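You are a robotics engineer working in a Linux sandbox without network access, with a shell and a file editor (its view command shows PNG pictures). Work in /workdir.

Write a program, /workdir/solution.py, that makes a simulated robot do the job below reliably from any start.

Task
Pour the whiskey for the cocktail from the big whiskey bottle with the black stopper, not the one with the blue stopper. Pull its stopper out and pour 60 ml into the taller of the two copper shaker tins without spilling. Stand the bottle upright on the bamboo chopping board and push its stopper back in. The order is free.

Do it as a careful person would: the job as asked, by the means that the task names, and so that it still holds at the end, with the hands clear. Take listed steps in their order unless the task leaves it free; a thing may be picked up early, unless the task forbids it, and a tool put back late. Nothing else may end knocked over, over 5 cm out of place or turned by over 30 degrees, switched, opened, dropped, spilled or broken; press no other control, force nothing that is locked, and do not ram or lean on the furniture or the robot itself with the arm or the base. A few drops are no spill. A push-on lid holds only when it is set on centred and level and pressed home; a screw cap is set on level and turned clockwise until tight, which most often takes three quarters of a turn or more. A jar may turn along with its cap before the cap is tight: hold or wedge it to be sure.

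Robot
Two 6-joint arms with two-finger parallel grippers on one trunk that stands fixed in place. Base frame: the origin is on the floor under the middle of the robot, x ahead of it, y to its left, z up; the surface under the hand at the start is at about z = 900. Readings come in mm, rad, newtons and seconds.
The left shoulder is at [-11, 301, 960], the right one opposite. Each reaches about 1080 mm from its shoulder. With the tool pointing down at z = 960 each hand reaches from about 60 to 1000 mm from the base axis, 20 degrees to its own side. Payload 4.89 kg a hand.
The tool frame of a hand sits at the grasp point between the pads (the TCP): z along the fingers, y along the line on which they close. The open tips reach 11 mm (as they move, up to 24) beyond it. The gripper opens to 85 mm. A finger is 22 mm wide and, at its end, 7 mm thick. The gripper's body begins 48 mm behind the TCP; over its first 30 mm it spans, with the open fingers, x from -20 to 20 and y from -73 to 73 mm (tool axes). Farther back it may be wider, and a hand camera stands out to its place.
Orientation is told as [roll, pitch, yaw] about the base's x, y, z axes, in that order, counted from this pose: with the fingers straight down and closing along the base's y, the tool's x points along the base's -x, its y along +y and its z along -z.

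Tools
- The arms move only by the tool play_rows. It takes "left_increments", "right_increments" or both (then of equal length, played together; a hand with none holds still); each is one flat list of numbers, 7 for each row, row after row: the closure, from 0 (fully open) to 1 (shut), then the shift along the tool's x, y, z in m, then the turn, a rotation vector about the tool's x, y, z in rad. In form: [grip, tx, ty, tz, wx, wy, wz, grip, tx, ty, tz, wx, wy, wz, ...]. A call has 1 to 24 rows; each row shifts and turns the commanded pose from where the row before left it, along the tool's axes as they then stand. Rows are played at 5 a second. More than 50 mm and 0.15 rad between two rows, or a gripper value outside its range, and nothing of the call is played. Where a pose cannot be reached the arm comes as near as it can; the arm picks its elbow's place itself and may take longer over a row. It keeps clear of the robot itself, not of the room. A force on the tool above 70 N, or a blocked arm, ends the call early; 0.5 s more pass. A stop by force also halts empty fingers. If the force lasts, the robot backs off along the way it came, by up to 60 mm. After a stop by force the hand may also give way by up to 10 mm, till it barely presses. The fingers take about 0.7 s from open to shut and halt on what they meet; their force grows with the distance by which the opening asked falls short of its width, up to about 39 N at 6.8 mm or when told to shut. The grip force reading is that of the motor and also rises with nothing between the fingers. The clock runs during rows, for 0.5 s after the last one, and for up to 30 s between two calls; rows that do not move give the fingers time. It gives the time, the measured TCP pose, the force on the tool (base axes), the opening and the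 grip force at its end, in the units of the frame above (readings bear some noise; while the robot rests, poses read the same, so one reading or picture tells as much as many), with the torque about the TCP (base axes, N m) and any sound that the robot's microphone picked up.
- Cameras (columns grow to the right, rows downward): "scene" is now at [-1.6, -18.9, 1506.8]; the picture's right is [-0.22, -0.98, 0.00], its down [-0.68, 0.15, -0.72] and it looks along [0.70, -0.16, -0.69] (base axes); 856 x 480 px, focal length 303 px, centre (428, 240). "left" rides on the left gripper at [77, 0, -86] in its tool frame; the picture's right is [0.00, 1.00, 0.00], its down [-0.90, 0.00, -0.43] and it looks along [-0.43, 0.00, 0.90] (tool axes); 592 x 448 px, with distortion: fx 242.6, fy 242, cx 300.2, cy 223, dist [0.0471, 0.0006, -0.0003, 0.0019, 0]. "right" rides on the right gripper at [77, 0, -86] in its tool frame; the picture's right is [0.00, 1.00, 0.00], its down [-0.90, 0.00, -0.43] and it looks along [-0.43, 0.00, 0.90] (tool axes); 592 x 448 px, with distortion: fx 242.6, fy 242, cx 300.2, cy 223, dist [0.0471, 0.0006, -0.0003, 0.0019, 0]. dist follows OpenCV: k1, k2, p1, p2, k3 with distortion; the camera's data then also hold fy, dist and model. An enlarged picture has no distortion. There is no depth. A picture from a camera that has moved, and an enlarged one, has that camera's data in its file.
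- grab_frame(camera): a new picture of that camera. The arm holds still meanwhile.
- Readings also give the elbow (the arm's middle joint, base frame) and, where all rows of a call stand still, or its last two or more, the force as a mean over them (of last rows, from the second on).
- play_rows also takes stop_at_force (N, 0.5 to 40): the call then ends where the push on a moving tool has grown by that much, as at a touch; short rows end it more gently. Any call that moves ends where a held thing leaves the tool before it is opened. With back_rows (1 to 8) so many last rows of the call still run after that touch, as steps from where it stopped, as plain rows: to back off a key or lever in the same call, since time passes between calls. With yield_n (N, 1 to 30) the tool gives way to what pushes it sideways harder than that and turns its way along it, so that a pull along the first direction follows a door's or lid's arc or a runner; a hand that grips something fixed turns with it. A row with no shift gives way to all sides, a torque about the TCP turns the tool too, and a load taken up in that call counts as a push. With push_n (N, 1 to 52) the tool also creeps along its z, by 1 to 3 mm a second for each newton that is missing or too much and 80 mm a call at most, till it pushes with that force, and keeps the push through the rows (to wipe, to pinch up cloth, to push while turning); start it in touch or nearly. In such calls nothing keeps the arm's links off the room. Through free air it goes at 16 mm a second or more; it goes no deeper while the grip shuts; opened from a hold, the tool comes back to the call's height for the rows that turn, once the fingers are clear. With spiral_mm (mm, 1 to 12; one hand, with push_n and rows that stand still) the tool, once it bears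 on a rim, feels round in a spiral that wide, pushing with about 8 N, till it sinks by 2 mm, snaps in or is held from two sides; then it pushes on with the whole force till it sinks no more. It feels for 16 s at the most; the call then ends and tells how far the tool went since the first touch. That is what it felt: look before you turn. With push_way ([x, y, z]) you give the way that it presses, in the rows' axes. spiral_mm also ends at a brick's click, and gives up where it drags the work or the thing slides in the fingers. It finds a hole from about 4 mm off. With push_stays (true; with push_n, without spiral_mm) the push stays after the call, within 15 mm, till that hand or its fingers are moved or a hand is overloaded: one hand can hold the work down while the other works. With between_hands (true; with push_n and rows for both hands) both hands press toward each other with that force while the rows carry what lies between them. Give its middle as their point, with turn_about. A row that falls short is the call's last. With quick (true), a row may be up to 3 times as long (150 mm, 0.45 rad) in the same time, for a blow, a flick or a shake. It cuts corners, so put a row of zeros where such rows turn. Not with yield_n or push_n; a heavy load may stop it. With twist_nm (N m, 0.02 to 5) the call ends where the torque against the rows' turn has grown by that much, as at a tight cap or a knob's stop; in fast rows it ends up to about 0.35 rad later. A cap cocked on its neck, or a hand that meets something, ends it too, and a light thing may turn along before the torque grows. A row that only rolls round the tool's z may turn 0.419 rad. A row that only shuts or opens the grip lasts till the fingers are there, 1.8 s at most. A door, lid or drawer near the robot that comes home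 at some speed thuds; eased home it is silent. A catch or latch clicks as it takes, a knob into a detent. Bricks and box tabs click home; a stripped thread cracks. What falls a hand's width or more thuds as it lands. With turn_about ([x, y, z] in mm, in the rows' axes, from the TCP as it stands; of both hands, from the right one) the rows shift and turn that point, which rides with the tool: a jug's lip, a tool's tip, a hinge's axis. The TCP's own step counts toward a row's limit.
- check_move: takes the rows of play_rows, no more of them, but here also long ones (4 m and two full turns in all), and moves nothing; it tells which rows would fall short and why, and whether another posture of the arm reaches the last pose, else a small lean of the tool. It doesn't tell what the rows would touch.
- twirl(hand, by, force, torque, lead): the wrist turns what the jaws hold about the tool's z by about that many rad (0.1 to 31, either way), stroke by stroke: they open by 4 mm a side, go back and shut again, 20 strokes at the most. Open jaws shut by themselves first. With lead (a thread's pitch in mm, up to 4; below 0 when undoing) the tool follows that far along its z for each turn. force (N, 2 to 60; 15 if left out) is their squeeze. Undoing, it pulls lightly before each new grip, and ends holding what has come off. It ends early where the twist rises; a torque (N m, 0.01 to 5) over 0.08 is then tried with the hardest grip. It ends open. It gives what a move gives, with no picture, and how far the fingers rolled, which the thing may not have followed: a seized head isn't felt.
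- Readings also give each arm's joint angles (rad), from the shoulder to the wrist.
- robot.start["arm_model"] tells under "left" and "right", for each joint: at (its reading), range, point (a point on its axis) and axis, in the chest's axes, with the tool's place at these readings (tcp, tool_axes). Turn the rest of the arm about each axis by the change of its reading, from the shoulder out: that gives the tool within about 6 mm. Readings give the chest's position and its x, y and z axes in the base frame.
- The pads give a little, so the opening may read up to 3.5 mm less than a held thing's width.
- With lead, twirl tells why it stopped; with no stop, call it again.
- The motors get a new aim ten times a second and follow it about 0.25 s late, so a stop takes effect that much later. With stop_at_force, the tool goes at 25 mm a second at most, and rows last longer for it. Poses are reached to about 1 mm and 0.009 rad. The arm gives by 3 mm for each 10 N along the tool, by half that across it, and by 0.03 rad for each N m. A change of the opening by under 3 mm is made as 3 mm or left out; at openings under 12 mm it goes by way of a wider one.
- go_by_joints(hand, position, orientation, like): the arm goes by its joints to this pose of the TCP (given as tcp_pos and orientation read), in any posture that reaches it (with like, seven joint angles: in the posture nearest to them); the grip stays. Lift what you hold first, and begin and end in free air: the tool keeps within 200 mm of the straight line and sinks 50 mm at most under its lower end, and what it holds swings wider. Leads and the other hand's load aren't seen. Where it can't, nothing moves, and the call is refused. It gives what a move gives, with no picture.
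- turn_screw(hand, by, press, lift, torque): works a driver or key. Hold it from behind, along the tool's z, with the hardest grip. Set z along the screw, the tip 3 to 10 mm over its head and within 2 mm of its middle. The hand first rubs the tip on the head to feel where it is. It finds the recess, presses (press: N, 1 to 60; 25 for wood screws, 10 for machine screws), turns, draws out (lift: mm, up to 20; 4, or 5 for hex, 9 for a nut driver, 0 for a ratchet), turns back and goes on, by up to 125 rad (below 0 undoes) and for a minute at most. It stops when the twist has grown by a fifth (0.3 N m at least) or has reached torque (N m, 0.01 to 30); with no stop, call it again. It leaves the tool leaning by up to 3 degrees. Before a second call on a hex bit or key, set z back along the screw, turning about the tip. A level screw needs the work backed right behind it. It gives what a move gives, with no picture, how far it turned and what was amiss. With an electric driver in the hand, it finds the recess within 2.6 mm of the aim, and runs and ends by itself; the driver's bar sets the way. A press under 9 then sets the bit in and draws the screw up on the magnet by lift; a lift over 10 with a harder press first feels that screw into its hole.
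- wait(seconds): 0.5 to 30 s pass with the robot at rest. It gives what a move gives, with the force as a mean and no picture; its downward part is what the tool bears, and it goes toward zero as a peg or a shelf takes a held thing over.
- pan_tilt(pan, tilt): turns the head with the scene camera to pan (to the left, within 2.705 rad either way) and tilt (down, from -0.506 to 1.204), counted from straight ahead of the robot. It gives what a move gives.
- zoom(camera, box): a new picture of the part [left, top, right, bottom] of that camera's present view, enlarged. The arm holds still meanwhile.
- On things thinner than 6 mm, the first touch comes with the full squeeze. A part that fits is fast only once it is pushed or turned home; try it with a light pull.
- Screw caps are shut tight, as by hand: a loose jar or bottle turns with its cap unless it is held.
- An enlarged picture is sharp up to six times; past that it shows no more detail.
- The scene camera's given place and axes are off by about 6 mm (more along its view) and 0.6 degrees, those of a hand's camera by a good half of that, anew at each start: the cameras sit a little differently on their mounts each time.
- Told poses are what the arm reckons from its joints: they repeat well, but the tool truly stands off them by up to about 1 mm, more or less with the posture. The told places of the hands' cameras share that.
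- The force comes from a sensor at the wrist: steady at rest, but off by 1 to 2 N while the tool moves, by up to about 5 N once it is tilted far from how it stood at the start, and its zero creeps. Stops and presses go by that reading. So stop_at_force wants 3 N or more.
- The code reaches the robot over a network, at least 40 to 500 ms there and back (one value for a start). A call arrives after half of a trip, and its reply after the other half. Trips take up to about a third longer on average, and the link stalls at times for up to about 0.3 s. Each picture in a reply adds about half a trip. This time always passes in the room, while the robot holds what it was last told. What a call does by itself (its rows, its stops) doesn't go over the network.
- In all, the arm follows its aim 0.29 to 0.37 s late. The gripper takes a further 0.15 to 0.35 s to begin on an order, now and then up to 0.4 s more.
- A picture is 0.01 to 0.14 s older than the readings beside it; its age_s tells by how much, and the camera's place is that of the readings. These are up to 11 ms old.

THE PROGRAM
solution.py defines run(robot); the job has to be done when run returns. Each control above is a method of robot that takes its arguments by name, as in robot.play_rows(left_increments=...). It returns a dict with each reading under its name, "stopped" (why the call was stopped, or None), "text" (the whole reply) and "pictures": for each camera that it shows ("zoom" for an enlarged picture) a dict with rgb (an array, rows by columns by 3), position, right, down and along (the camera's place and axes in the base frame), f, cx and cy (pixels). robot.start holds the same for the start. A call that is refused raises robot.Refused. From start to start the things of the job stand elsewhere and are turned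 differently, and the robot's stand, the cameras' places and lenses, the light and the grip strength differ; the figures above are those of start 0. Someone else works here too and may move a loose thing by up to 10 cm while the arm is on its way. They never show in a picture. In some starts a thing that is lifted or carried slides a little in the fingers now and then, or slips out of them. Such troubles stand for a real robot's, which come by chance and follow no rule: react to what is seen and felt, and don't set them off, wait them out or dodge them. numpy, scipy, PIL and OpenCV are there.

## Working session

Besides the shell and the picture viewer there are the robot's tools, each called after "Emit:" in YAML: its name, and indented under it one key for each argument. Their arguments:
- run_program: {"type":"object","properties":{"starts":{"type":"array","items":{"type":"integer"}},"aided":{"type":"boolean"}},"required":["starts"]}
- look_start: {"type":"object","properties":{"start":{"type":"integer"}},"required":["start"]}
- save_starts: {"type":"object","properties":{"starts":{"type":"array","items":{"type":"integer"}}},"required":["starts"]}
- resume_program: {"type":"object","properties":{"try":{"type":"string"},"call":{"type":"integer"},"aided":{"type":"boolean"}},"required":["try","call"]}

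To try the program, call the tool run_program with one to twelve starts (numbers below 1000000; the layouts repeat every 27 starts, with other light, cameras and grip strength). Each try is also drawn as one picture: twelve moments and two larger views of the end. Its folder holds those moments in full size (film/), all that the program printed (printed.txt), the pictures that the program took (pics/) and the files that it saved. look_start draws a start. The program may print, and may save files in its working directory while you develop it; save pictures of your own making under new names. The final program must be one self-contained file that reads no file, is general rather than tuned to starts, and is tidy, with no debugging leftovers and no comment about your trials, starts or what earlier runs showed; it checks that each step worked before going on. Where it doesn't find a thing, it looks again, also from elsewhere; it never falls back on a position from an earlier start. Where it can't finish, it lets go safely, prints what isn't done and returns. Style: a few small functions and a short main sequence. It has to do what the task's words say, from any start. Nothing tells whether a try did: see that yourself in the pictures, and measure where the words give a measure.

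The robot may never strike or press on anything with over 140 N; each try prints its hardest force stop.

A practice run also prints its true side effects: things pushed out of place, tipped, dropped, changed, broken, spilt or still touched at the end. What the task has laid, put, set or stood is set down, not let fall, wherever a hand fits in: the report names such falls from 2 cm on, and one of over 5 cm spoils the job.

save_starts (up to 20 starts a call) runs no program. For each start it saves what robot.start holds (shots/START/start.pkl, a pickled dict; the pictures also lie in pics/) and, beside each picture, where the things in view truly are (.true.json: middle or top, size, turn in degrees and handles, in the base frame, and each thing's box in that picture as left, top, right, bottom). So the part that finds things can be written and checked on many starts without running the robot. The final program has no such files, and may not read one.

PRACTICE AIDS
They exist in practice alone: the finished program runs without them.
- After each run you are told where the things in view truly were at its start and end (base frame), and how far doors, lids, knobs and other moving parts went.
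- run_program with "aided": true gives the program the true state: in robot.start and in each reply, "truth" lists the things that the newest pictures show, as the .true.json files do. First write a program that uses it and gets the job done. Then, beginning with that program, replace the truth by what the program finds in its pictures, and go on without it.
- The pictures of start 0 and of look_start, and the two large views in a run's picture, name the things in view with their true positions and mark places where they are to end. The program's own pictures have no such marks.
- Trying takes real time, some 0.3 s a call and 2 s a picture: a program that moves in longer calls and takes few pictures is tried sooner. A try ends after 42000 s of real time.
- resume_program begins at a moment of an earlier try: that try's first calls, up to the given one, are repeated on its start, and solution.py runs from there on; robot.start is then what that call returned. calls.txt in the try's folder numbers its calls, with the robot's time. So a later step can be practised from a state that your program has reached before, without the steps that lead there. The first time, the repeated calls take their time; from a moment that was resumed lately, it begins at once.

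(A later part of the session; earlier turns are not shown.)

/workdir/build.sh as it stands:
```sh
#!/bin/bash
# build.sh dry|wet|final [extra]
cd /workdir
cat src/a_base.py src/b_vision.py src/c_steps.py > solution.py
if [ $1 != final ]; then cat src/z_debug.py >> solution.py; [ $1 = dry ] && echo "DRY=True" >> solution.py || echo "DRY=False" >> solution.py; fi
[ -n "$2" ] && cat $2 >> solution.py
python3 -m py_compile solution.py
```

```bash
cd /workdir && ./build.sh final && cp solution.py final.py && grep -n "truth\|open(\|import \|print(" solution.py && awk 'length>120{print "long", FNR}' solution.py; grep -n -B3 "^# -----" solution.py | grep -c "^[0-9]*-$"; tail -16 solution.py; md5sum solution.py
```

```text
11:from itertools import product
13:import cv2
14:import numpy as np
15:from scipy.spatial.transform import Rotation
990:            print("Trouble:", trouble)
1004:    print(f"Measured out: {scene.poured:.0f} ml.")
1006:        print(f"Not done: pouring {WANTED_ML:.0f} ml into the tall tin.")
1008:        print("Not done: standing the bottle on the board with its stopper pushed back in.")
14
    return False


def run(robot):
    scene = Scene(robot)
    scene.right.go(PARKED, speed=32)
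    opened = attempt(scene, draw_stopper)
    poured = opened and attempt(scene, pour)
    closed = opened and attempt(scene, push_stopper)
    if scene.open and scene.right.holds(STOPPER_GAP):
        attempt(scene, lay_stopper_down)
    print(f"Measured out: {scene.poured:.0f} ml.")
    if not poured:
        print(f"Not done: pouring {WANTED_ML:.0f} ml into the tall tin.")
    if not closed:
        print("Not done: standing the bottle on the board with its stopper pushed back in.")
2d9c28484a866bef8f66d95673072844  solution.py
```

Emit:
run_program:
  starts: [200,201,202,203,204,205,206,207,208,209,210,211]

```text
start 200: the program ran to its end; ended at 555 s after 328 calls; force stops 0; side effects: none; picture: runs/037_start200/film.png
truly, at the start (base frame, mm): rye whiskey bottle middle [838.0, -49.0, 1029.0], turned -107.0 degrees; large copper shaker tin middle [493.0, -171.0, 988.0], turned -64.0 degrees; chopping board top [578.0, 143.0, 918.0], turned 88.0 degrees; bitters cap middle [620.0, -145.0, 1062.0], turned 112.0 degrees
truly, at the end (base frame, mm): rye whiskey bottle middle [478.0, 51.0, 1047.0], turned -60.0 degrees; large copper shaker tin middle [493.0, -171.0, 988.0], turned -64.0 degrees; chopping board top [578.0, 143.0, 918.0], turned 88.0 degrees; cork stopper middle [478.0, 51.0, 1176.0], turned -69.0 degrees; part-peeled orange middle [591.0, 187.0, 955.0], turned 90.0 degrees; half-lifted orange peel middle [618.0, 163.0, 968.0], turned 90.0 degrees; bamboo chopping board middle [578.0, 143.0, 909.0], turned 88.0 degrees; orange peel middle [651.0, 152.0, 923.0]; bitters cap middle [620.0, -145.0, 1062.0], turned 112.0 degrees; bitters bottle middle [620.0, -145.0, 984.0], turned 112.0 degrees; small copper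 shaker tin middle [475.0, -565.0, 964.0], turned 90.0 degrees; tall copper jigger middle [600.0, -515.0, 961.0], turned 90.0 degrees; black muddler middle [590.0, -625.0, 1004.0], turned 90.0 degrees
truly, parts that move: syrup pump slides from 0 (shut) to 13 (open) mm: -0 at the start, -0 to -0 on the way, -0 at the end
Trouble: the bottle's edges are not to be seen
Trouble: the bottle has been moved
Trouble: the bottle has slid far in the fingers
Trouble: the bottle has slid far in the fingers
Measured out: 63 ml.

start 201: the program ran to its end; ended at 246 s after 140 calls; force stops 0; side effects: none; picture: runs/037_start201/film.png
truly, at the start (base frame, mm): rye whiskey bottle middle [827.0, -10.0, 1029.0], turned -129.0 degrees; large copper shaker tin middle [449.0, -295.0, 988.0], turned -104.0 degrees; chopping board top [578.0, 92.0, 918.0], turned 88.0 degrees; bitters cap middle [620.0, -196.0, 1062.0], turned 112.0 degrees; bitters bottle middle [620.0, -196.0, 984.0], turned 112.0 degrees; part-peeled orange middle [591.0, 137.0, 955.0], turned 90.0 degrees; torn orange end middle [532.0, -117.0, 917.0], turned 90.0 degrees; cork stopper middle [804.0, -259.0, 1158.0], turned 142.0 degrees; half-lifted orange peel middle [618.0, 113.0, 968.0], turned 90.0 degrees; bamboo chopping board middle [578.0, 92.0, 909.0], turned 88.0 degrees; gilt glass mug middle [636.0, -394.0, 946.0], turned 18.0 degrees
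truly, at the end (base frame, mm): rye whiskey bottle middle [491.0, 5.0, 1047.0], turned -90.0 degrees; large copper shaker tin middle [449.0, -295.0, 988.0], turned -104.0 degrees; chopping board top [578.0, 92.0, 918.0], turned 88.0 degrees; cork stopper middle [491.0, 5.0, 1176.0], turned -90.0 degrees; part-peeled orange middle [591.0, 137.0, 955.0], turned 90.0 degrees; half-lifted orange peel middle [618.0, 113.0, 968.0], turned 90.0 degrees; bamboo chopping board middle [578.0, 92.0, 909.0], turned 88.0 degrees; orange peel middle [651.0, 101.0, 923.0]; torn orange end middle [532.0, -117.0, 917.0], turned 90.0 degrees; bitters cap middle [620.0, -196.0, 1062.0], turned 112.0 degrees; bitters bottle middle [620.0, -196.0, 984.0], turned 112.0 degrees; small copper shaker tin middle [475.0, -615.0, 964.0], turned 90.0 degrees; tall copper jigger middle [600.0, -565.0, 961.0], turned 90.0 degrees
truly, parts that move: syrup pump slides from 0 (shut) to 13 (open) mm: -0 at the start, -0 to -0 on the way, -0 at the end
Measured out: 63 ml.

start 202: the program ran to its end; ended at 334 s after 141 calls; force stops 0; side effects: none; picture: runs/037_start202/film.png
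truly, at the start (base frame, mm): rye whiskey bottle middle [840.0, -114.0, 1029.0], turned 85.0 degrees; large copper shaker tin middle [450.0, -285.0, 988.0], turned -125.0 degrees; chopping board top [578.0, 92.0, 918.0], turned 88.0 degrees; bitters cap middle [620.0, -196.0, 1062.0], turned 112.0 degrees; bitters bottle middle [620.0, -196.0, 984.0], turned 112.0 degrees; torn orange end middle [532.0, -117.0, 917.0], turned 90.0 degrees; cork stopper middle [804.0, -259.0, 1158.0], turned 142.0 degrees; gilt rocks glass middle [485.0, -500.0, 946.0], turned 110.0 degrees; gilt glass mug middle [636.0, -394.0, 946.0], turned 18.0 degrees
truly, at the end (base frame, mm): rye whiskey bottle middle [505.0, 16.0, 1047.0], turned 115.0 degrees; large copper shaker tin middle [450.0, -285.0, 988.0], turned -125.0 degrees; cork stopper middle [505.0, 16.0, 1176.0], turned 115.0 degrees; part-peeled orange middle [591.0, 137.0, 955.0], turned 90.0 degrees; half-lifted orange peel middle [618.0, 113.0, 968.0], turned 90.0 degrees; bamboo chopping board middle [578.0, 92.0, 909.0], turned 88.0 degrees; orange peel middle [651.0, 102.0, 923.0]; torn orange end middle [532.0, -117.0, 917.0], turned 90.0 degrees; bitters cap middle [620.0, -196.0, 1062.0], turned 112.0 degrees; bitters bottle middle [620.0, -196.0, 984.0], turned 112.0 degrees; small copper shaker tin middle [475.0, -615.0, 964.0], turned 90.0 degrees; tall copper jigger middle [600.0, -565.0, 961.0], turned 90.0 degrees
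truly, parts that move: syrup pump slides from 0 (shut) to 13 (open) mm: -0 at the start, -0 to -0 on the way, -0 at the end
Measured out: 64 ml.

start 203: the program ran to its end; ended at 269 s after 138 calls; force stops 0; side effects: none; picture: runs/037_start203/film.png
truly, at the start (base frame, mm): rye whiskey bottle middle [723.0, -96.0, 1029.0], turned 7.0 degrees; large copper shaker tin middle [413.0, -244.0, 988.0], turned 23.0 degrees; chopping board top [478.0, 93.0, 918.0], turned 88.0 degrees; bitters cap middle [520.0, -195.0, 1062.0], turned 112.0 degrees; cork stopper middle [704.0, -258.0, 1158.0], turned 142.0 degrees; bitters bottle middle [520.0, -195.0, 984.0], turned 112.0 degrees; cork stopper middle [723.0, -96.0, 1158.0], turned 7.0 degrees; torn orange end middle [432.0, -117.0, 917.0], turned 90.0 degrees; half-lifted orange peel middle [518.0, 113.0, 968.0], turned 90.0 degrees; part-peeled orange middle [491.0, 137.0, 955.0], turned 90.0 degrees; gilt glass mug middle [537.0, -394.0, 946.0], turned 18.0 degrees; wheat whiskey bottle middle [704.0, -258.0, 1029.0], turned 142.0 degrees; bamboo chopping board middle [478.0, 93.0, 909.0], turned 88.0 degrees
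truly, at the end (base frame, mm): rye whiskey bottle middle [477.0, 12.0, 1047.0], turned -51.0 degrees; large copper shaker tin middle [413.0, -244.0, 988.0], turned 23.0 degrees; cork stopper middle [477.0, 12.0, 1176.0], turned -51.0 degrees; part-peeled orange middle [491.0, 138.0, 955.0], turned 90.0 degrees; half-lifted orange peel middle [518.0, 113.0, 968.0], turned 90.0 degrees; bamboo chopping board middle [478.0, 93.0, 909.0], turned 88.0 degrees; orange peel middle [551.0, 102.0, 923.0]; torn orange end middle [432.0, -117.0, 917.0], turned 90.0 degrees; bitters cap middle [520.0, -195.0, 1062.0], turned 112.0 degrees; bitters bottle middle [520.0, -195.0, 984.0], turned 112.0 degrees; cork stopper middle [704.0, -258.0, 1158.0], turned 142.0 degrees; tall copper jigger middle [500.0, -565.0, 961.0], turned 90.0 degrees; black muddler middle [490.0, -675.0, 1004.0], turned 90.0 degrees
truly, parts that move: syrup pump slides from 0 (shut) to 13 (open) mm: -0 at the start, -0 to -0 on the way, -0 at the end
Measured out: 57 ml.

start 204: the program ran to its end; ended at 266 s after 135 calls; force stops 0; side effects: none; picture: runs/037_start204/film.png
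truly, at the start (base frame, mm): rye whiskey bottle middle [650.0, -89.0, 1029.0], turned 129.0 degrees; large copper shaker tin middle [422.0, -133.0, 988.0], turned -46.0 degrees; chopping board top [528.0, 193.0, 918.0], turned 88.0 degrees; bitters cap middle [570.0, -95.0, 1062.0], turned 112.0 degrees; cork stopper middle [650.0, -89.0, 1158.0], turned 129.0 degrees; bitters bottle middle [570.0, -95.0, 984.0], turned 112.0 degrees; half-lifted orange peel middle [568.0, 213.0, 968.0], turned 90.0 degrees; part-peeled orange middle [541.0, 237.0, 955.0], turned 90.0 degrees; cork stopper middle [754.0, -158.0, 1158.0], turned 142.0 degrees
truly, at the end (base frame, mm): rye whiskey bottle middle [486.0, 101.0, 1047.0], turned 120.0 degrees; large copper shaker tin middle [422.0, -133.0, 988.0], turned -46.0 degrees; cork stopper middle [486.0, 101.0, 1176.0], turned 111.0 degrees; part-peeled orange middle [541.0, 237.0, 955.0], turned 90.0 degrees; half-lifted orange peel middle [568.0, 213.0, 968.0], turned 90.0 degrees; bamboo chopping board middle [528.0, 193.0, 909.0], turned 88.0 degrees; orange peel middle [601.0, 202.0, 923.0]; torn orange end middle [482.0, -17.0, 917.0], turned 90.0 degrees; bitters cap middle [570.0, -95.0, 1062.0], turned 112.0 degrees; bitters bottle middle [570.0, -95.0, 984.0], turned 112.0 degrees; black muddler middle [540.0, -575.0, 1004.0], turned 90.0 degrees; small copper shaker tin middle [425.0, -515.0, 964.0], turned 90.0 degrees; tall copper jigger middle [550.0, -465.0, 961.0], turned 90.0 degrees
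Measured out: 60 ml.

start 205: the program ran to its end; ended at 449 s after 223 calls; force stops 0; side effects: none; picture: runs/037_start205/film.png
truly, at the start (base frame, mm): rye whiskey bottle middle [794.0, -12.0, 1029.0], turned 6.0 degrees; large copper shaker tin middle [456.0, -272.0, 988.0], turned 95.0 degrees; chopping board top [528.0, 142.0, 918.0], turned 88.0 degrees; bitters cap middle [570.0, -146.0, 1062.0], turned 112.0 degrees; half-lifted orange peel middle [568.0, 163.0, 968.0], turned 90.0 degrees; part-peeled orange middle [541.0, 187.0, 955.0], turned 90.0 degrees; bamboo chopping board middle [528.0, 142.0, 909.0], turned 88.0 degrees; bitters bottle middle [570.0, -146.0, 984.0], turned 112.0 degrees; torn orange end middle [482.0, -67.0, 917.0], turned 90.0 degrees; orange peel middle [601.0, 151.0, 923.0]; cork stopper middle [754.0, -209.0, 1158.0], turned 142.0 degrees
truly, at the end (base frame, mm): rye whiskey bottle middle [481.0, 44.0, 1047.0], turned -35.0 degrees; large copper shaker tin middle [456.0, -272.0, 988.0], turned 95.0 degrees; cork stopper middle [481.0, 44.0, 1176.0], turned -43.0 degrees; part-peeled orange middle [541.0, 187.0, 955.0], turned 90.0 degrees; half-lifted orange peel middle [568.0, 163.0, 968.0], turned 90.0 degrees; bamboo chopping board middle [528.0, 142.0, 909.0], turned 88.0 degrees; torn orange end middle [482.0, -67.0, 917.0], turned 90.0 degrees; orange peel middle [601.0, 152.0, 923.0]; bitters cap middle [570.0, -146.0, 1062.0], turned 112.0 degrees; bitters bottle middle [570.0, -146.0, 984.0], turned 112.0 degrees; tall copper jigger middle [550.0, -515.0, 961.0], turned 90.0 degrees; black muddler middle [540.0, -625.0, 1004.0], turned 90.0 degrees; small copper shaker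 tin middle [425.0, -565.0, 964.0], turned 90.0 degrees; cork stopper middle [754.0, -209.0, 1158.0], turned 142.0 degrees; gilt rocks glass middle [435.0, -450.0, 946.0], turned 110.0 degrees
truly, parts that move: syrup pump slides from 0 (shut) to 13 (open) mm: -0 at the start, -0 to -0 on the way, -0 at the end
Trouble: the bottle has slid far in the fingers
Measured out: 64 ml.

start 206: the program ran to its end; ended at 303 s after 194 calls; force stops 0; side effects: none; picture: runs/037_start206/film.png
truly, at the start (base frame, mm): rye whiskey bottle middle [939.0, -155.0, 1029.0], turned 131.0 degrees; large copper shaker tin middle [490.0, -234.0, 988.0], turned 159.0 degrees; chopping board top [578.0, 142.0, 918.0], turned 88.0 degrees; bitters cap middle [620.0, -146.0, 1062.0], turned 112.0 degrees; bitters bottle middle [620.0, -146.0, 984.0], turned 112.0 degrees; gilt rocks glass middle [485.0, -450.0, 946.0], turned 110.0 degrees; cork stopper middle [804.0, -209.0, 1158.0], turned 142.0 degrees; gilt glass mug middle [636.0, -344.0, 946.0], turned 18.0 degrees; part-peeled orange middle [591.0, 187.0, 955.0], turned 90.0 degrees; half-lifted orange peel middle [618.0, 163.0, 968.0], turned 90.0 degrees; torn orange end middle [532.0, -67.0, 917.0], turned 90.0 degrees
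truly, at the end (base frame, mm): rye whiskey bottle middle [501.0, 51.0, 1047.0], turned 120.0 degrees; large copper shaker tin middle [490.0, -234.0, 988.0], turned 159.0 degrees; cork stopper middle [501.0, 51.0, 1176.0], turned 112.0 degrees; part-peeled orange middle [591.0, 187.0, 955.0], turned 90.0 degrees; half-lifted orange peel middle [618.0, 163.0, 968.0], turned 90.0 degrees; bamboo chopping board middle [578.0, 142.0, 909.0], turned 88.0 degrees; orange peel middle [651.0, 151.0, 923.0]; torn orange end middle [532.0, -67.0, 917.0], turned 90.0 degrees; bitters cap middle [620.0, -146.0, 1062.0], turned 112.0 degrees; bitters bottle middle [620.0, -146.0, 984.0], turned 112.0 degrees; small copper shaker tin middle [475.0, -565.0, 964.0], turned 90.0 degrees; tall copper jigger middle [600.0, -515.0, 961.0], turned 90.0 degrees; black muddler middle [590.0, -625.0, 1004.0], turned 90.0 degrees
truly, parts that move: syrup pump slides from 0 (shut) to 13 (open) mm: -0 at the start, -0 to -0 on the way, -0 at the end
Measured out: 59 ml.

start 207: the program ran to its end; ended at 547 s after 370 calls; force stops 0; side effects: none; picture: runs/037_start207/film.png
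truly, at the start (base frame, mm): rye whiskey bottle middle [600.0, -89.0, 1029.0], turned 129.0 degrees; large copper shaker tin middle [367.0, -188.0, 988.0], turned 36.0 degrees; chopping board top [478.0, 192.0, 918.0], turned 88.0 degrees; cork stopper middle [600.0, -89.0, 1158.0], turned 129.0 degrees; bitters cap middle [520.0, -96.0, 1062.0], turned 112.0 degrees; cork stopper middle [704.0, -159.0, 1158.0], turned 142.0 degrees; bitters bottle middle [520.0, -96.0, 984.0], turned 112.0 degrees; half-lifted orange peel middle [518.0, 213.0, 968.0], turned 90.0 degrees; gilt glass mug middle [536.0, -294.0, 946.0], turned 18.0 degrees; part-peeled orange middle [491.0, 237.0, 955.0], turned 90.0 degrees; torn orange end middle [432.0, -17.0, 917.0], turned 90.0 degrees; gilt rocks glass middle [385.0, -400.0, 946.0], turned 110.0 degrees; bamboo chopping board middle [478.0, 192.0, 909.0], turned 88.0 degrees; tall copper jigger middle [500.0, -465.0, 961.0], turned 90.0 degrees; orange peel middle [551.0, 201.0, 923.0]; wheat whiskey bottle middle [704.0, -159.0, 1029.0], turned 142.0 degrees
truly, at the end (base frame, mm): rye whiskey bottle middle [494.0, 77.0, 1047.0], turned 155.0 degrees; large copper shaker tin middle [367.0, -188.0, 988.0], turned 36.0 degrees; cork stopper middle [494.0, 77.0, 1176.0], turned 151.0 degrees; half-lifted orange peel middle [518.0, 213.0, 968.0], turned 90.0 degrees; part-peeled orange middle [491.0, 237.0, 955.0], turned 90.0 degrees; bamboo chopping board middle [478.0, 192.0, 909.0], turned 88.0 degrees; torn orange end middle [432.0, -17.0, 917.0], turned 90.0 degrees; bitters cap middle [520.0, -96.0, 1062.0], turned 112.0 degrees; orange peel middle [551.0, 201.0, 923.0]; bitters bottle middle [520.0, -96.0, 984.0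], turned 112.0 degrees; black muddler middle [490.0, -575.0, 1004.0], turned 90.0 degrees; tall copper jigger middle [500.0, -465.0, 961.0], turned 90.0 degrees; cork stopper middle [704.0, -159.0, 1158.0], turned 142.0 degrees; small copper shaker tin middle [375.0, -515.0, 964.0], turned 90.0 degrees; wheat whiskey bottle middle [704.0, -159.0, 1029.0], turned 142.0 degrees
truly, parts that move: syrup pump slides from 0 (shut) to 13 (open) mm: -0 at the start, -0 to -0 on the way, -0 at the end
Trouble: nothing was felt under the bottle
Trouble: nothing was felt under the bottle
Trouble: nothing was felt under the bottle
Trouble: nothing was felt under the bottle
Trouble: the left hand did not get through (out of reach)
Trouble: the left hand did not get through (out of reach)
Trouble: the left hand did not get through (out of reach)
Measured out: 64 ml.

start 208: the program ran to its end; ended at 243 s after 135 calls; force stops 0; side effects: none; picture: runs/037_start208/film.png
truly, at the start (base frame, mm): rye whiskey bottle middle [650.0, -139.0, 1029.0], turned 129.0 degrees; large copper shaker tin middle [437.0, -232.0, 988.0], turned 127.0 degrees; chopping board top [528.0, 143.0, 918.0], turned 88.0 degrees; bitters cap middle [570.0, -145.0, 1062.0], turned 112.0 degrees; cork stopper middle [650.0, -139.0, 1158.0], turned 129.0 degrees; half-lifted orange peel middle [568.0, 163.0, 968.0], turned 90.0 degrees; part-peeled orange middle [541.0, 187.0, 955.0], turned 90.0 degrees; bitters bottle middle [570.0, -145.0, 984.0], turned 112.0 degrees; bamboo chopping board middle [528.0, 143.0, 909.0], turned 88.0 degrees; torn orange end middle [482.0, -67.0, 917.0], turned 90.0 degrees; cork stopper middle [754.0, -208.0, 1158.0], turned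 142.0 degrees; orange peel middle [601.0, 152.0, 923.0]
truly, at the end (base frame, mm): rye whiskey bottle middle [471.0, 53.0, 1047.0], turned 115.0 degrees; large copper shaker tin middle [437.0, -232.0, 988.0], turned 127.0 degrees; cork stopper middle [471.0, 53.0, 1176.0], turned 115.0 degrees; part-peeled orange middle [541.0, 187.0, 955.0], turned 90.0 degrees; half-lifted orange peel middle [568.0, 163.0, 968.0], turned 90.0 degrees; bamboo chopping board middle [528.0, 143.0, 909.0], turned 88.0 degrees; orange peel middle [601.0, 152.0, 923.0]; torn orange end middle [482.0, -67.0, 917.0], turned 90.0 degrees; bitters cap middle [570.0, -145.0, 1062.0], turned 112.0 degrees; bitters bottle middle [570.0, -145.0, 984.0], turned 112.0 degrees; tall copper jigger middle [550.0, -515.0, 961.0], turned 90.0 degrees; black muddler middle [540.0, -625.0, 1004.0], turned 90.0 degrees; small copper shaker tin middle [425.0, -565.0, 964.0], turned 90.0 degrees; cork stopper middle [754.0, -208.0, 1158.0], turned 142.0 degrees
truly, parts that move: syrup pump slides from 0 (shut) to 13 (open) mm: -0 at the start, -0 to -0 on the way, -0 at the end
Measured out: 57 ml.

start 209: the program ran to its end; ended at 287 s after 133 calls; force stops 0; side effects: none; picture: runs/037_start209/film.png
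truly, at the start (base frame, mm): rye whiskey bottle middle [650.0, -89.0, 1029.0], turned 129.0 degrees; large copper shaker tin middle [450.0, -154.0, 988.0], turned -141.0 degrees; chopping board top [528.0, 192.0, 918.0], turned 88.0 degrees; bitters cap middle [570.0, -96.0, 1062.0], turned 112.0 degrees; cork stopper middle [650.0, -89.0, 1158.0], turned 129.0 degrees; half-lifted orange peel middle [568.0, 213.0, 968.0], turned 90.0 degrees; part-peeled orange middle [541.0, 237.0, 955.0], turned 90.0 degrees; bitters bottle middle [570.0, -96.0, 984.0], turned 112.0 degrees; bamboo chopping board middle [528.0, 192.0, 909.0], turned 88.0 degrees; torn orange end middle [482.0, -17.0, 917.0], turned 90.0 degrees; cork stopper middle [754.0, -159.0, 1158.0], turned 142.0 degrees; gilt rocks glass middle [435.0, -400.0, 946.0], turned 110.0 degrees; gilt glass mug middle [586.0, -294.0, 946.0], turned 18.0 degrees; orange peel middle [601.0, 201.0, 923.0]
truly, at the end (base frame, mm): rye whiskey bottle middle [489.0, 94.0, 1047.0], turned 120.0 degrees; large copper shaker tin middle [450.0, -154.0, 988.0], turned -141.0 degrees; cork stopper middle [489.0, 94.0, 1176.0], turned 116.0 degrees; part-peeled orange middle [541.0, 237.0, 955.0], turned 90.0 degrees; half-lifted orange peel middle [568.0, 213.0, 968.0], turned 90.0 degrees; bamboo chopping board middle [528.0, 192.0, 909.0], turned 88.0 degrees; orange peel middle [601.0, 201.0, 923.0]; torn orange end middle [482.0, -17.0, 917.0], turned 90.0 degrees; bitters cap middle [570.0, -96.0, 1062.0], turned 112.0 degrees; bitters bottle middle [570.0, -96.0, 984.0], turned 112.0 degrees; black muddler middle [540.0, -575.0, 1004.0], turned 90.0 degrees; small copper shaker tin middle [425.0, -515.0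, 964.0], turned 90.0 degrees; tall copper jigger middle [550.0, -465.0, 961.0], turned 90.0 degrees
Measured out: 62 ml.

start 210: the program ran to its end; ended at 262 s after 141 calls; force stops 0; side effects: none; picture: runs/037_start210/film.png
truly, at the start (base frame, mm): rye whiskey bottle middle [690.0, -98.0, 1029.0], turned 0.0 degrees; large copper shaker tin middle [459.0, -160.0, 988.0], turned 112.0 degrees; chopping board top [528.0, 142.0, 918.0], turned 88.0 degrees; bitters cap middle [570.0, -146.0, 1062.0], turned 112.0 degrees; cork stopper middle [690.0, -98.0, 1158.0], turned 0.0 degrees; bitters bottle middle [570.0, -146.0, 984.0], turned 112.0 degrees; half-lifted orange peel middle [568.0, 163.0, 968.0], turned 90.0 degrees; part-peeled orange middle [541.0, 187.0, 955.0], turned 90.0 degrees; torn orange end middle [482.0, -67.0, 917.0], turned 90.0 degrees; cork stopper middle [754.0, -209.0, 1158.0], turned 142.0 degrees; bamboo chopping board middle [528.0, 142.0, 909.0], turned 88.0 degrees
truly, at the end (base frame, mm): rye whiskey bottle middle [491.0, 36.0, 1047.0], turned -35.0 degrees; large copper shaker tin middle [459.0, -160.0, 988.0], turned 112.0 degrees; cork stopper middle [491.0, 36.0, 1176.0], turned -37.0 degrees; part-peeled orange middle [541.0, 187.0, 955.0], turned 90.0 degrees; half-lifted orange peel middle [568.0, 163.0, 968.0], turned 90.0 degrees; bamboo chopping board middle [528.0, 142.0, 909.0], turned 88.0 degrees; torn orange end middle [482.0, -67.0, 917.0], turned 90.0 degrees; orange peel middle [601.0, 151.0, 923.0]; bitters cap middle [570.0, -146.0, 1062.0], turned 112.0 degrees; bitters bottle middle [570.0, -146.0, 984.0], turned 112.0 degrees; tall copper jigger middle [550.0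, -515.0, 961.0], turned 90.0 degrees; small copper shaker tin middle [425.0, -565.0, 964.0], turned 90.0 degrees; black muddler middle [540.0, -625.0, 1004.0], turned 90.0 degrees; cork stopper middle [754.0, -209.0, 1158.0], turned 142.0 degrees
truly, parts that move: syrup pump slides from 0 (shut) to 13 (open) mm: -0 at the start, -0 to -0 on the way, -0 at the end
Measured out: 59 ml.

start 211: the program ran to its end; ended at 265 s after 142 calls; force stops 0; side effects: none; picture: runs/037_start211/film.png
truly, at the start (base frame, mm): rye whiskey bottle middle [778.0, 31.0, 1029.0], turned -36.0 degrees; large copper shaker tin middle [458.0, -198.0, 988.0], turned 88.0 degrees; chopping board top [528.0, 192.0, 918.0], turned 88.0 degrees; bitters cap middle [570.0, -96.0, 1062.0], turned 112.0 degrees; cork stopper middle [754.0, -159.0, 1158.0], turned 142.0 degrees; bitters bottle middle [570.0, -96.0, 984.0], turned 112.0 degrees; half-lifted orange peel middle [568.0, 213.0, 968.0], turned 90.0 degrees; part-peeled orange middle [541.0, 237.0, 955.0], turned 90.0 degrees
truly, at the end (base frame, mm): rye whiskey bottle middle [493.0, 93.0, 1047.0], turned -60.0 degrees; large copper shaker tin middle [458.0, -198.0, 988.0], turned 88.0 degrees; cork stopper middle [493.0, 93.0, 1176.0], turned -60.0 degrees; part-peeled orange middle [541.0, 237.0, 955.0], turned 90.0 degrees; half-lifted orange peel middle [568.0, 213.0, 968.0], turned 90.0 degrees; bamboo chopping board middle [528.0, 192.0, 909.0], turned 88.0 degrees; orange peel middle [601.0, 201.0, 923.0]; torn orange end middle [482.0, -17.0, 917.0], turned 90.0 degrees; bitters cap middle [570.0, -96.0, 1062.0], turned 112.0 degrees; bitters bottle middle [570.0, -96.0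, 984.0], turned 112.0 degrees; black muddler middle [540.0, -575.0, 1004.0], turned 90.0 degrees; small copper shaker tin middle [425.0, -515.0, 964.0], turned 90.0 degrees; tall copper jigger middle [550.0, -465.0, 961.0], turned 90.0 degrees
Measured out: 60 ml.
```

```bash
cd /workdir && md5sum solution.py final.py && awk '{printf "%s:%s:%s ", $1,$2,substr($4,1,4)} NR==135{exit}' runs/037_start207/calls.txt | cut -c400-2200; echo; ls runs/037_start207/film | tr '\n' ' '
```

```text
2d9c28484a866bef8f66d95673072844  solution.py
2d9c28484a866bef8f66d95673072844  final.py
 33:45.6:chec 34:45.8:chec 35:49.9:play 36:51.1:wait 37:56.2:play 38:58.6:play 39:59.9:play 40:61.0:wait 41:63.3:play 42:65.0:play 43:67.7:play 44:69.6:play 45:71.8:play 46:71.9:grab 47:72.2:zoom 48:74.6:play 49:78.5:play 50:80.8:play 51:85.9:play 52:88.5:play 53:90.4:play 54:94.5:play 55:99.7:play 56:101.0:play 57:101.1:grab 58:103.3:play 59:103.5:grab 60:105.6:play 61:108.1:play 62:109.5:pan_ 63:109.7:grab 64:109.9:zoom 65:114.0:play 66:115.4:pan_ 67:115.6:grab 68:116.8:wait 69:117.0:zoom 70:120.8:play 71:121.0:grab 72:124.0:play 73:125.8:pan_ 74:125.9:grab 75:126.2:zoom 76:126.9:grab 77:128.4:play 78:129.5:pan_ 79:129.7:grab 80:129.9:zoom 81:130.6:grab 82:135.8:play 83:138.6:play 84:142.3:play 85:144.0:pan_ 86:144.2:grab 87:145.4:wait 88:145.6:zoom 89:147.0:play 90:148.2:pan_ 91:148.3:grab 92:149.6:wait 93:149.7:zoom 94:153.6:play 95:153.8:grab 96:156.8:play 97:158.6:pan_ 98:158.7:grab 99:159.0:zoom 100:159.8:grab 101:165.2:play 102:167.9:play 103:171.9:play 104:173.6:pan_ 105:173.8:grab 106:175.0:wait 107:175.2:zoom 108:176.8:play 109:178.0:pan_ 110:178.2:grab 111:179.4:wait 112:179.6:zoom 113:181.0:play 114:182.2:pan_ 115:182.3:grab 116:183.6:wait 117:183.7:zoom 118:186.0:play 119:187.2:pan_ 120:187.3:grab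 121:188.5:wait 122:188.7:zoom 123:190.3:play 124:191.4:pan_ 125:191.7:grab 126:192.9:wait 127:193.1:zoom 128:199.4:play 129:200.6:wait 130:204.9:play 131:208.8:play 132:210.7:play 133:211.9:wait 134:214.2:play 135:216.0:play 

00_0s.png 01_32s.png 02_63s.png 03_116s.png 04_148s.png 05_182s.png 06_241s.png 07_333s.png 08_378s.png 09_448s.png 10_482s.png 11_547s.png 
```

View /workdir/runs/037_start207/film.png

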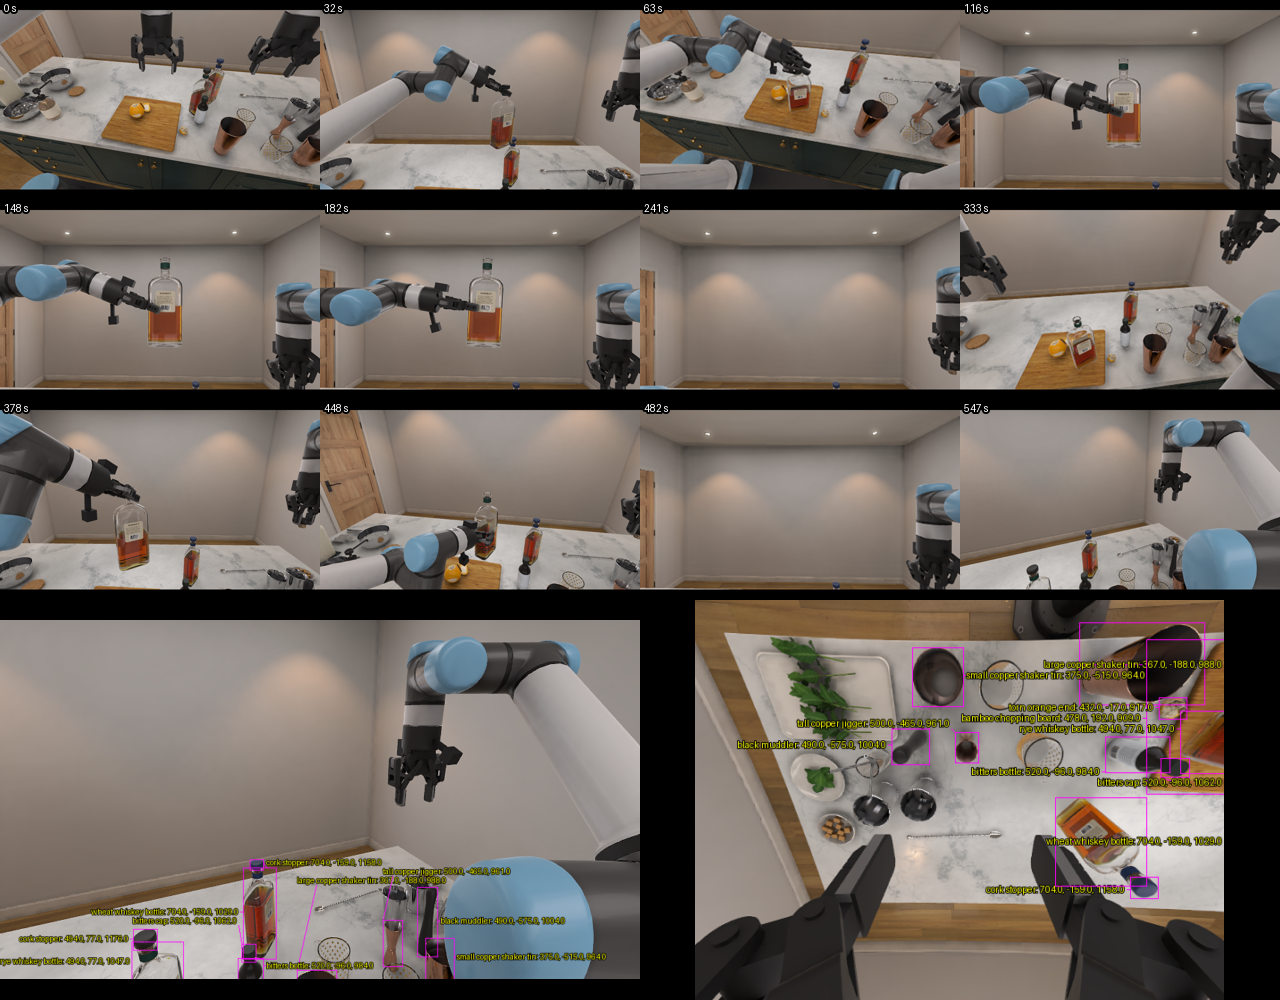

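```bash
cd /workdir && md5sum solution.py final.py && ls runs | tail -20 && cat build.sh && cat tinml.py && wc -l src/*.py
```

```text
2d9c28484a866bef8f66d95673072844  solution.py
2d9c28484a866bef8f66d95673072844  final.py
036_start104
036_start105
036_start106
036_start107
036_start125
036_start89
036_start97
036_start99
037_start200
037_start201
037_start202
037_start203
037_start204
037_start205
037_start206
037_start207
037_start208
037_start209
037_start210
037_start211
#!/bin/bash
# build.sh dry|wet|final [extra]
cd /workdir
cat src/a_base.py src/b_vision.py src/c_steps.py > solution.py
if [ $1 != final ]; then cat src/z_debug.py >> solution.py; [ $1 = dry ] && echo "DRY=True" >> solution.py || echo "DRY=False" >> solution.py; fi
[ -n "$2" ] && cat $2 >> solution.py
python3 -m py_compile solution.py
from dev import *
import sys,re
from scipy.ndimage import gaussian_filter1d as g1
def ring(p,c,r0,half,score,n=180):
    for it in range(4):
        a=np.linspace(0,2*np.pi,n,endpoint=False)[:,None]; r=np.arange(r0-half,r0+half,.02)[None]
        P=np.stack([c[0]+r*np.cos(a),c[1]+r*np.sin(a),0*r*a+1076],-1)
        S=score(sample(p,P,p['rgb'].astype(np.float32)))
        d=g1(g1(S,12,axis=1,order=1,mode='nearest'),1,axis=0,mode='wrap'); rr=r[0][d.argmax(1)]
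        A=np.c_[np.ones(n),np.cos(a),np.sin(a)]; k=np.ones(n,bool)
        for _ in range(6):
            x=np.linalg.lstsq(A[k],rr[k],rcond=None)[0]; e=np.abs(rr-A@x); k=e<=np.percentile(e,65)
        r0,c=x[0],c+x[1:]; half=max(half*.55,1.0)
    return c,r0,e[k].mean()
def ml(z):
    p=pic(z); d=p['along']+0; 
    u=np.array([p['rgb'].shape[1]/2-p['cx'],p['rgb'].shape[0]/2-p['cy']])/p['f']; ray=p['along']+u[0]*p['right']+u[1]*p['down']
    c=(p['position']+ray*(1076-p['position'][2])/ray[2])[:2]
    c,R,e1=ring(p,c,45,7,lambda S:S.sum(-1))
    c,R,e1=ring(p,c,R,1,lambda S:S.sum(-1))
    c2,r,e2=min((ring(p,c+o,18.4,1.5,lambda S:S[...,2]/(S.sum(-1)+10)) for o in ([0,0],[1.5,0],[3,0],[1.5,1.5],[1.5,-1.5])),key=lambda t:t[2])
    k=44.8/R; Hc=(p['position'][2]-1076)*k; rho=r*k
    dd=Hc*(44.8-rho)/(rho+0.0865*Hc); h=175.4-dd
    return np.pi*h*(29.6**2+29.6*.0865*h+(.0865*h)**2/3)/1000,R,r,e1,e2
if __name__=='__main__':
  for d in sorted(glob.glob(sys.argv[1])):
    z=sorted(glob.glob(d+'/pics/*zoom.png'))[-1]
    print(d,'tin %.1f R %.2f r %.2f res %.2f %.2f'%ml(z),[l.split()[2] for l in open(d+'/printed.txt') if l.startswith('END')])
  148 src/a_base.py
  301 src/b_vision.py
  559 src/c_steps.py
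   99 src/z_debug.py
 1107 total
```

```bash
cd /workdir && cat src/a_base.py
```

```text
"""Pour 60 ml from the black-stoppered whiskey bottle into the tall shaker tin.

The left hand carries the bottle by its neck to the chopping board, takes it there by
its body and pours. The right hand draws the stopper, keeps it and pushes it back.
The amount is read from the level in the bottle, held up before the head camera.

Lengths are in mm and angles in degrees. A pose is a 4 x 4 matrix. A hand's pose has x
along the fingers and y along their closing line; the bottle's pose has its origin in
the middle of the foot, z up its axis and x along its wide side, away from the hand.
"""
from itertools import product

import cv2
import numpy as np
from scipy.spatial.transform import Rotation

WANTED_ML = 60.0
COUNTER_Z, BOARD_Z = 900.0, 918.0
TIN_HEIGHT, TIN_RADIUS = 176.0, 45.5

# The bottle; heights are above its foot.
HALF_WIDTH, HALF_DEPTH, CORNER = 51.9, 29.0, 14.4
BAND_Z, BAND_WIDTH = 236.5, 28.5        # the green band round the neck
MOUTH_Z, STOPPER_TOP = 258.0, 274.0
STOPPER_OUTLINE = np.array([[9.5, 0], [9.5, -17.5], [17.5, -17.5], [17.5, -32.5],
                            [-17.5, -32.5], [-17.5, -17.5], [-9.5, -17.5], [-9.5, 0]])
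CORK_REACH = 35.0                       # of the cork's tip beyond the grasp point
NECK_GAP, BODY_GAP, STOPPER_GAP = 29.0, 57.0, 35.0
ML_PER_MM = 4.7

UP = np.array([0.0, 0.0, 1.0])
HOUSING_CORNER = np.array([-108.0, 0.0, -98.0, 1.0])    # of a hand's camera, seen from the side
FINGER_OUTLINE = np.array([[0, 0], [7, 0], [24, 20], [0, 20]])    # of a tip, as its hand's camera sees it
TOOL_AXES = np.array([[0.0, 0.0, 1.0], [0.0, 1.0, 0.0], [-1.0, 0.0, 0.0]])


class Trouble(Exception):
    """A step did not work."""


# ---------------------------------------------------------------- poses and hands

def heading(azimuth):
    return np.array([np.cos(np.radians(azimuth)), np.sin(np.radians(azimuth)), 0.0])


def pose(place, azimuth=0.0, pitch=0.0):
    """The pose at place, turned left by azimuth and then tipped forward by pitch."""
    out = np.eye(4)
    out[:3, :3] = Rotation.from_euler("ZY", [azimuth, pitch], degrees=True).as_matrix()
    out[:3, 3] = place
    return out


def raised(at, height):
    return pose(UP * height) @ at


def drawn_back(at, distance):
    return at @ pose([-distance, 0, 0])


def turn_between(a, b):
    return Rotation.from_matrix(a[:3, :3].T @ b[:3, :3]).as_rotvec()


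def eased(poses, speed):
    """Poses for single rows along the given ones, starting and ending gently."""
    legs = list(zip(poses, poses[1:]))
    lengths = [max(np.linalg.norm(b[:3, 3] - a[:3, 3]), 300 * np.linalg.norm(turn_between(a, b)), 0.01)
               for a, b in legs]
    count = int(np.ceil(sum(lengths) / speed)) + 2
    steps = np.minimum(np.minimum(np.arange(count), np.arange(count)[::-1]) + 1, 3)
    out = []
    for t in np.interp(np.cumsum(steps) / steps.sum() * sum(lengths),
                       np.cumsum([0] + lengths), np.arange(len(poses))):
        leg = min(int(t), len(legs) - 1)
        (a, b), part = legs[leg], t - leg
        between = a + (b - a) * part
        between[:3, :3] = a[:3, :3] @ Rotation.from_rotvec(turn_between(a, b) * part).as_matrix()
        out.append(between)
    return out


class Hand:
    """One arm: `at` is where it is, `aim` where it was last sent."""

    def __init__(self, robot, side):
        self.robot, self.side, self.aim, self.closure, self.heard = robot, side, None, 0.0, ""
        self.read(robot.start)

    def read(self, reply):
        self.at = pose(reply[self.side + "_tcp_pos"])
        turn = Rotation.from_euler("xyz", reply[self.side + "_orientation"]).as_matrix()
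        self.at[:3, :3] = turn @ pose([0, 0, 0], 0, 90)[:3, :3]
        self.gap = reply[self.side + "_finger_gap"]
        self.heard += reply.get("heard") or ""
        self.force = np.array(reply.get(self.side + "_mean force", reply[self.side + "_force"]))
        if (self.aim is None or reply["stopped"] or np.abs(self.at - self.aim)[:3, 3].max() > 2.5
                or np.linalg.norm(turn_between(self.at, self.aim)) > 0.025):
            self.aim = self.at.copy()
        return reply

    def rows(self, poses):
        numbers = []
        for a, b in zip([self.aim] + poses, poses):
            shift = a[:3, :3].T @ (b[:3, 3] - a[:3, 3]) / 1000
            numbers += [self.closure, *(shift @ TOOL_AXES), *(turn_between(a, b) @ TOOL_AXES)]
        return {self.side + "_increments": [float(n) for n in numbers]}

    def play(self, poses, **feel):
        """One row for each pose. Returns why the hand stopped early, or None."""
        for first in range(0, len(poses), 24):
            part = poses[first:first + 24]
            reply = self.robot.play_rows(**self.rows(part), **feel)
            self.aim = part[-1]
            if self.read(reply)["stopped"]:
                return reply["stopped"]
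        return None

    def go(self, *poses, speed=25.0):
        """Go as near to the last pose as the arm gets."""
        return self.play(eased([self.aim, *poses], speed))

    def move(self, *poses, speed=32.0):
        """Go through free air; speed is in mm a row."""
        stopped = self.go(*poses, speed=speed)
        if stopped or np.linalg.norm(self.at[:3, 3] - poses[-1][:3, 3]) > 8:
            raise Trouble(f"the {self.side} hand did not get through ({stopped or 'out of reach'})")

    def feel(self, goal, force, speed=2.5):
        """Go toward goal until something is touched; tells whether it was."""
        return self.play(eased([self.aim, goal], speed), stop_at_force=force) is not None

    def reaches(self, *poses):
        return "every row is in reach" in self.robot.check_move(**self.rows(list(poses)))["text"]

    def jaws(self, opening):
        self.closure = max(1 - opening / 85, 0)
        self.play([self.aim] * 2)

    def holds(self, width):
        return self.closure == 1 and abs(self.gap - width) < 3.5

    def rest(self, seconds=0.5):
        self.read(self.robot.wait(seconds=seconds))
```

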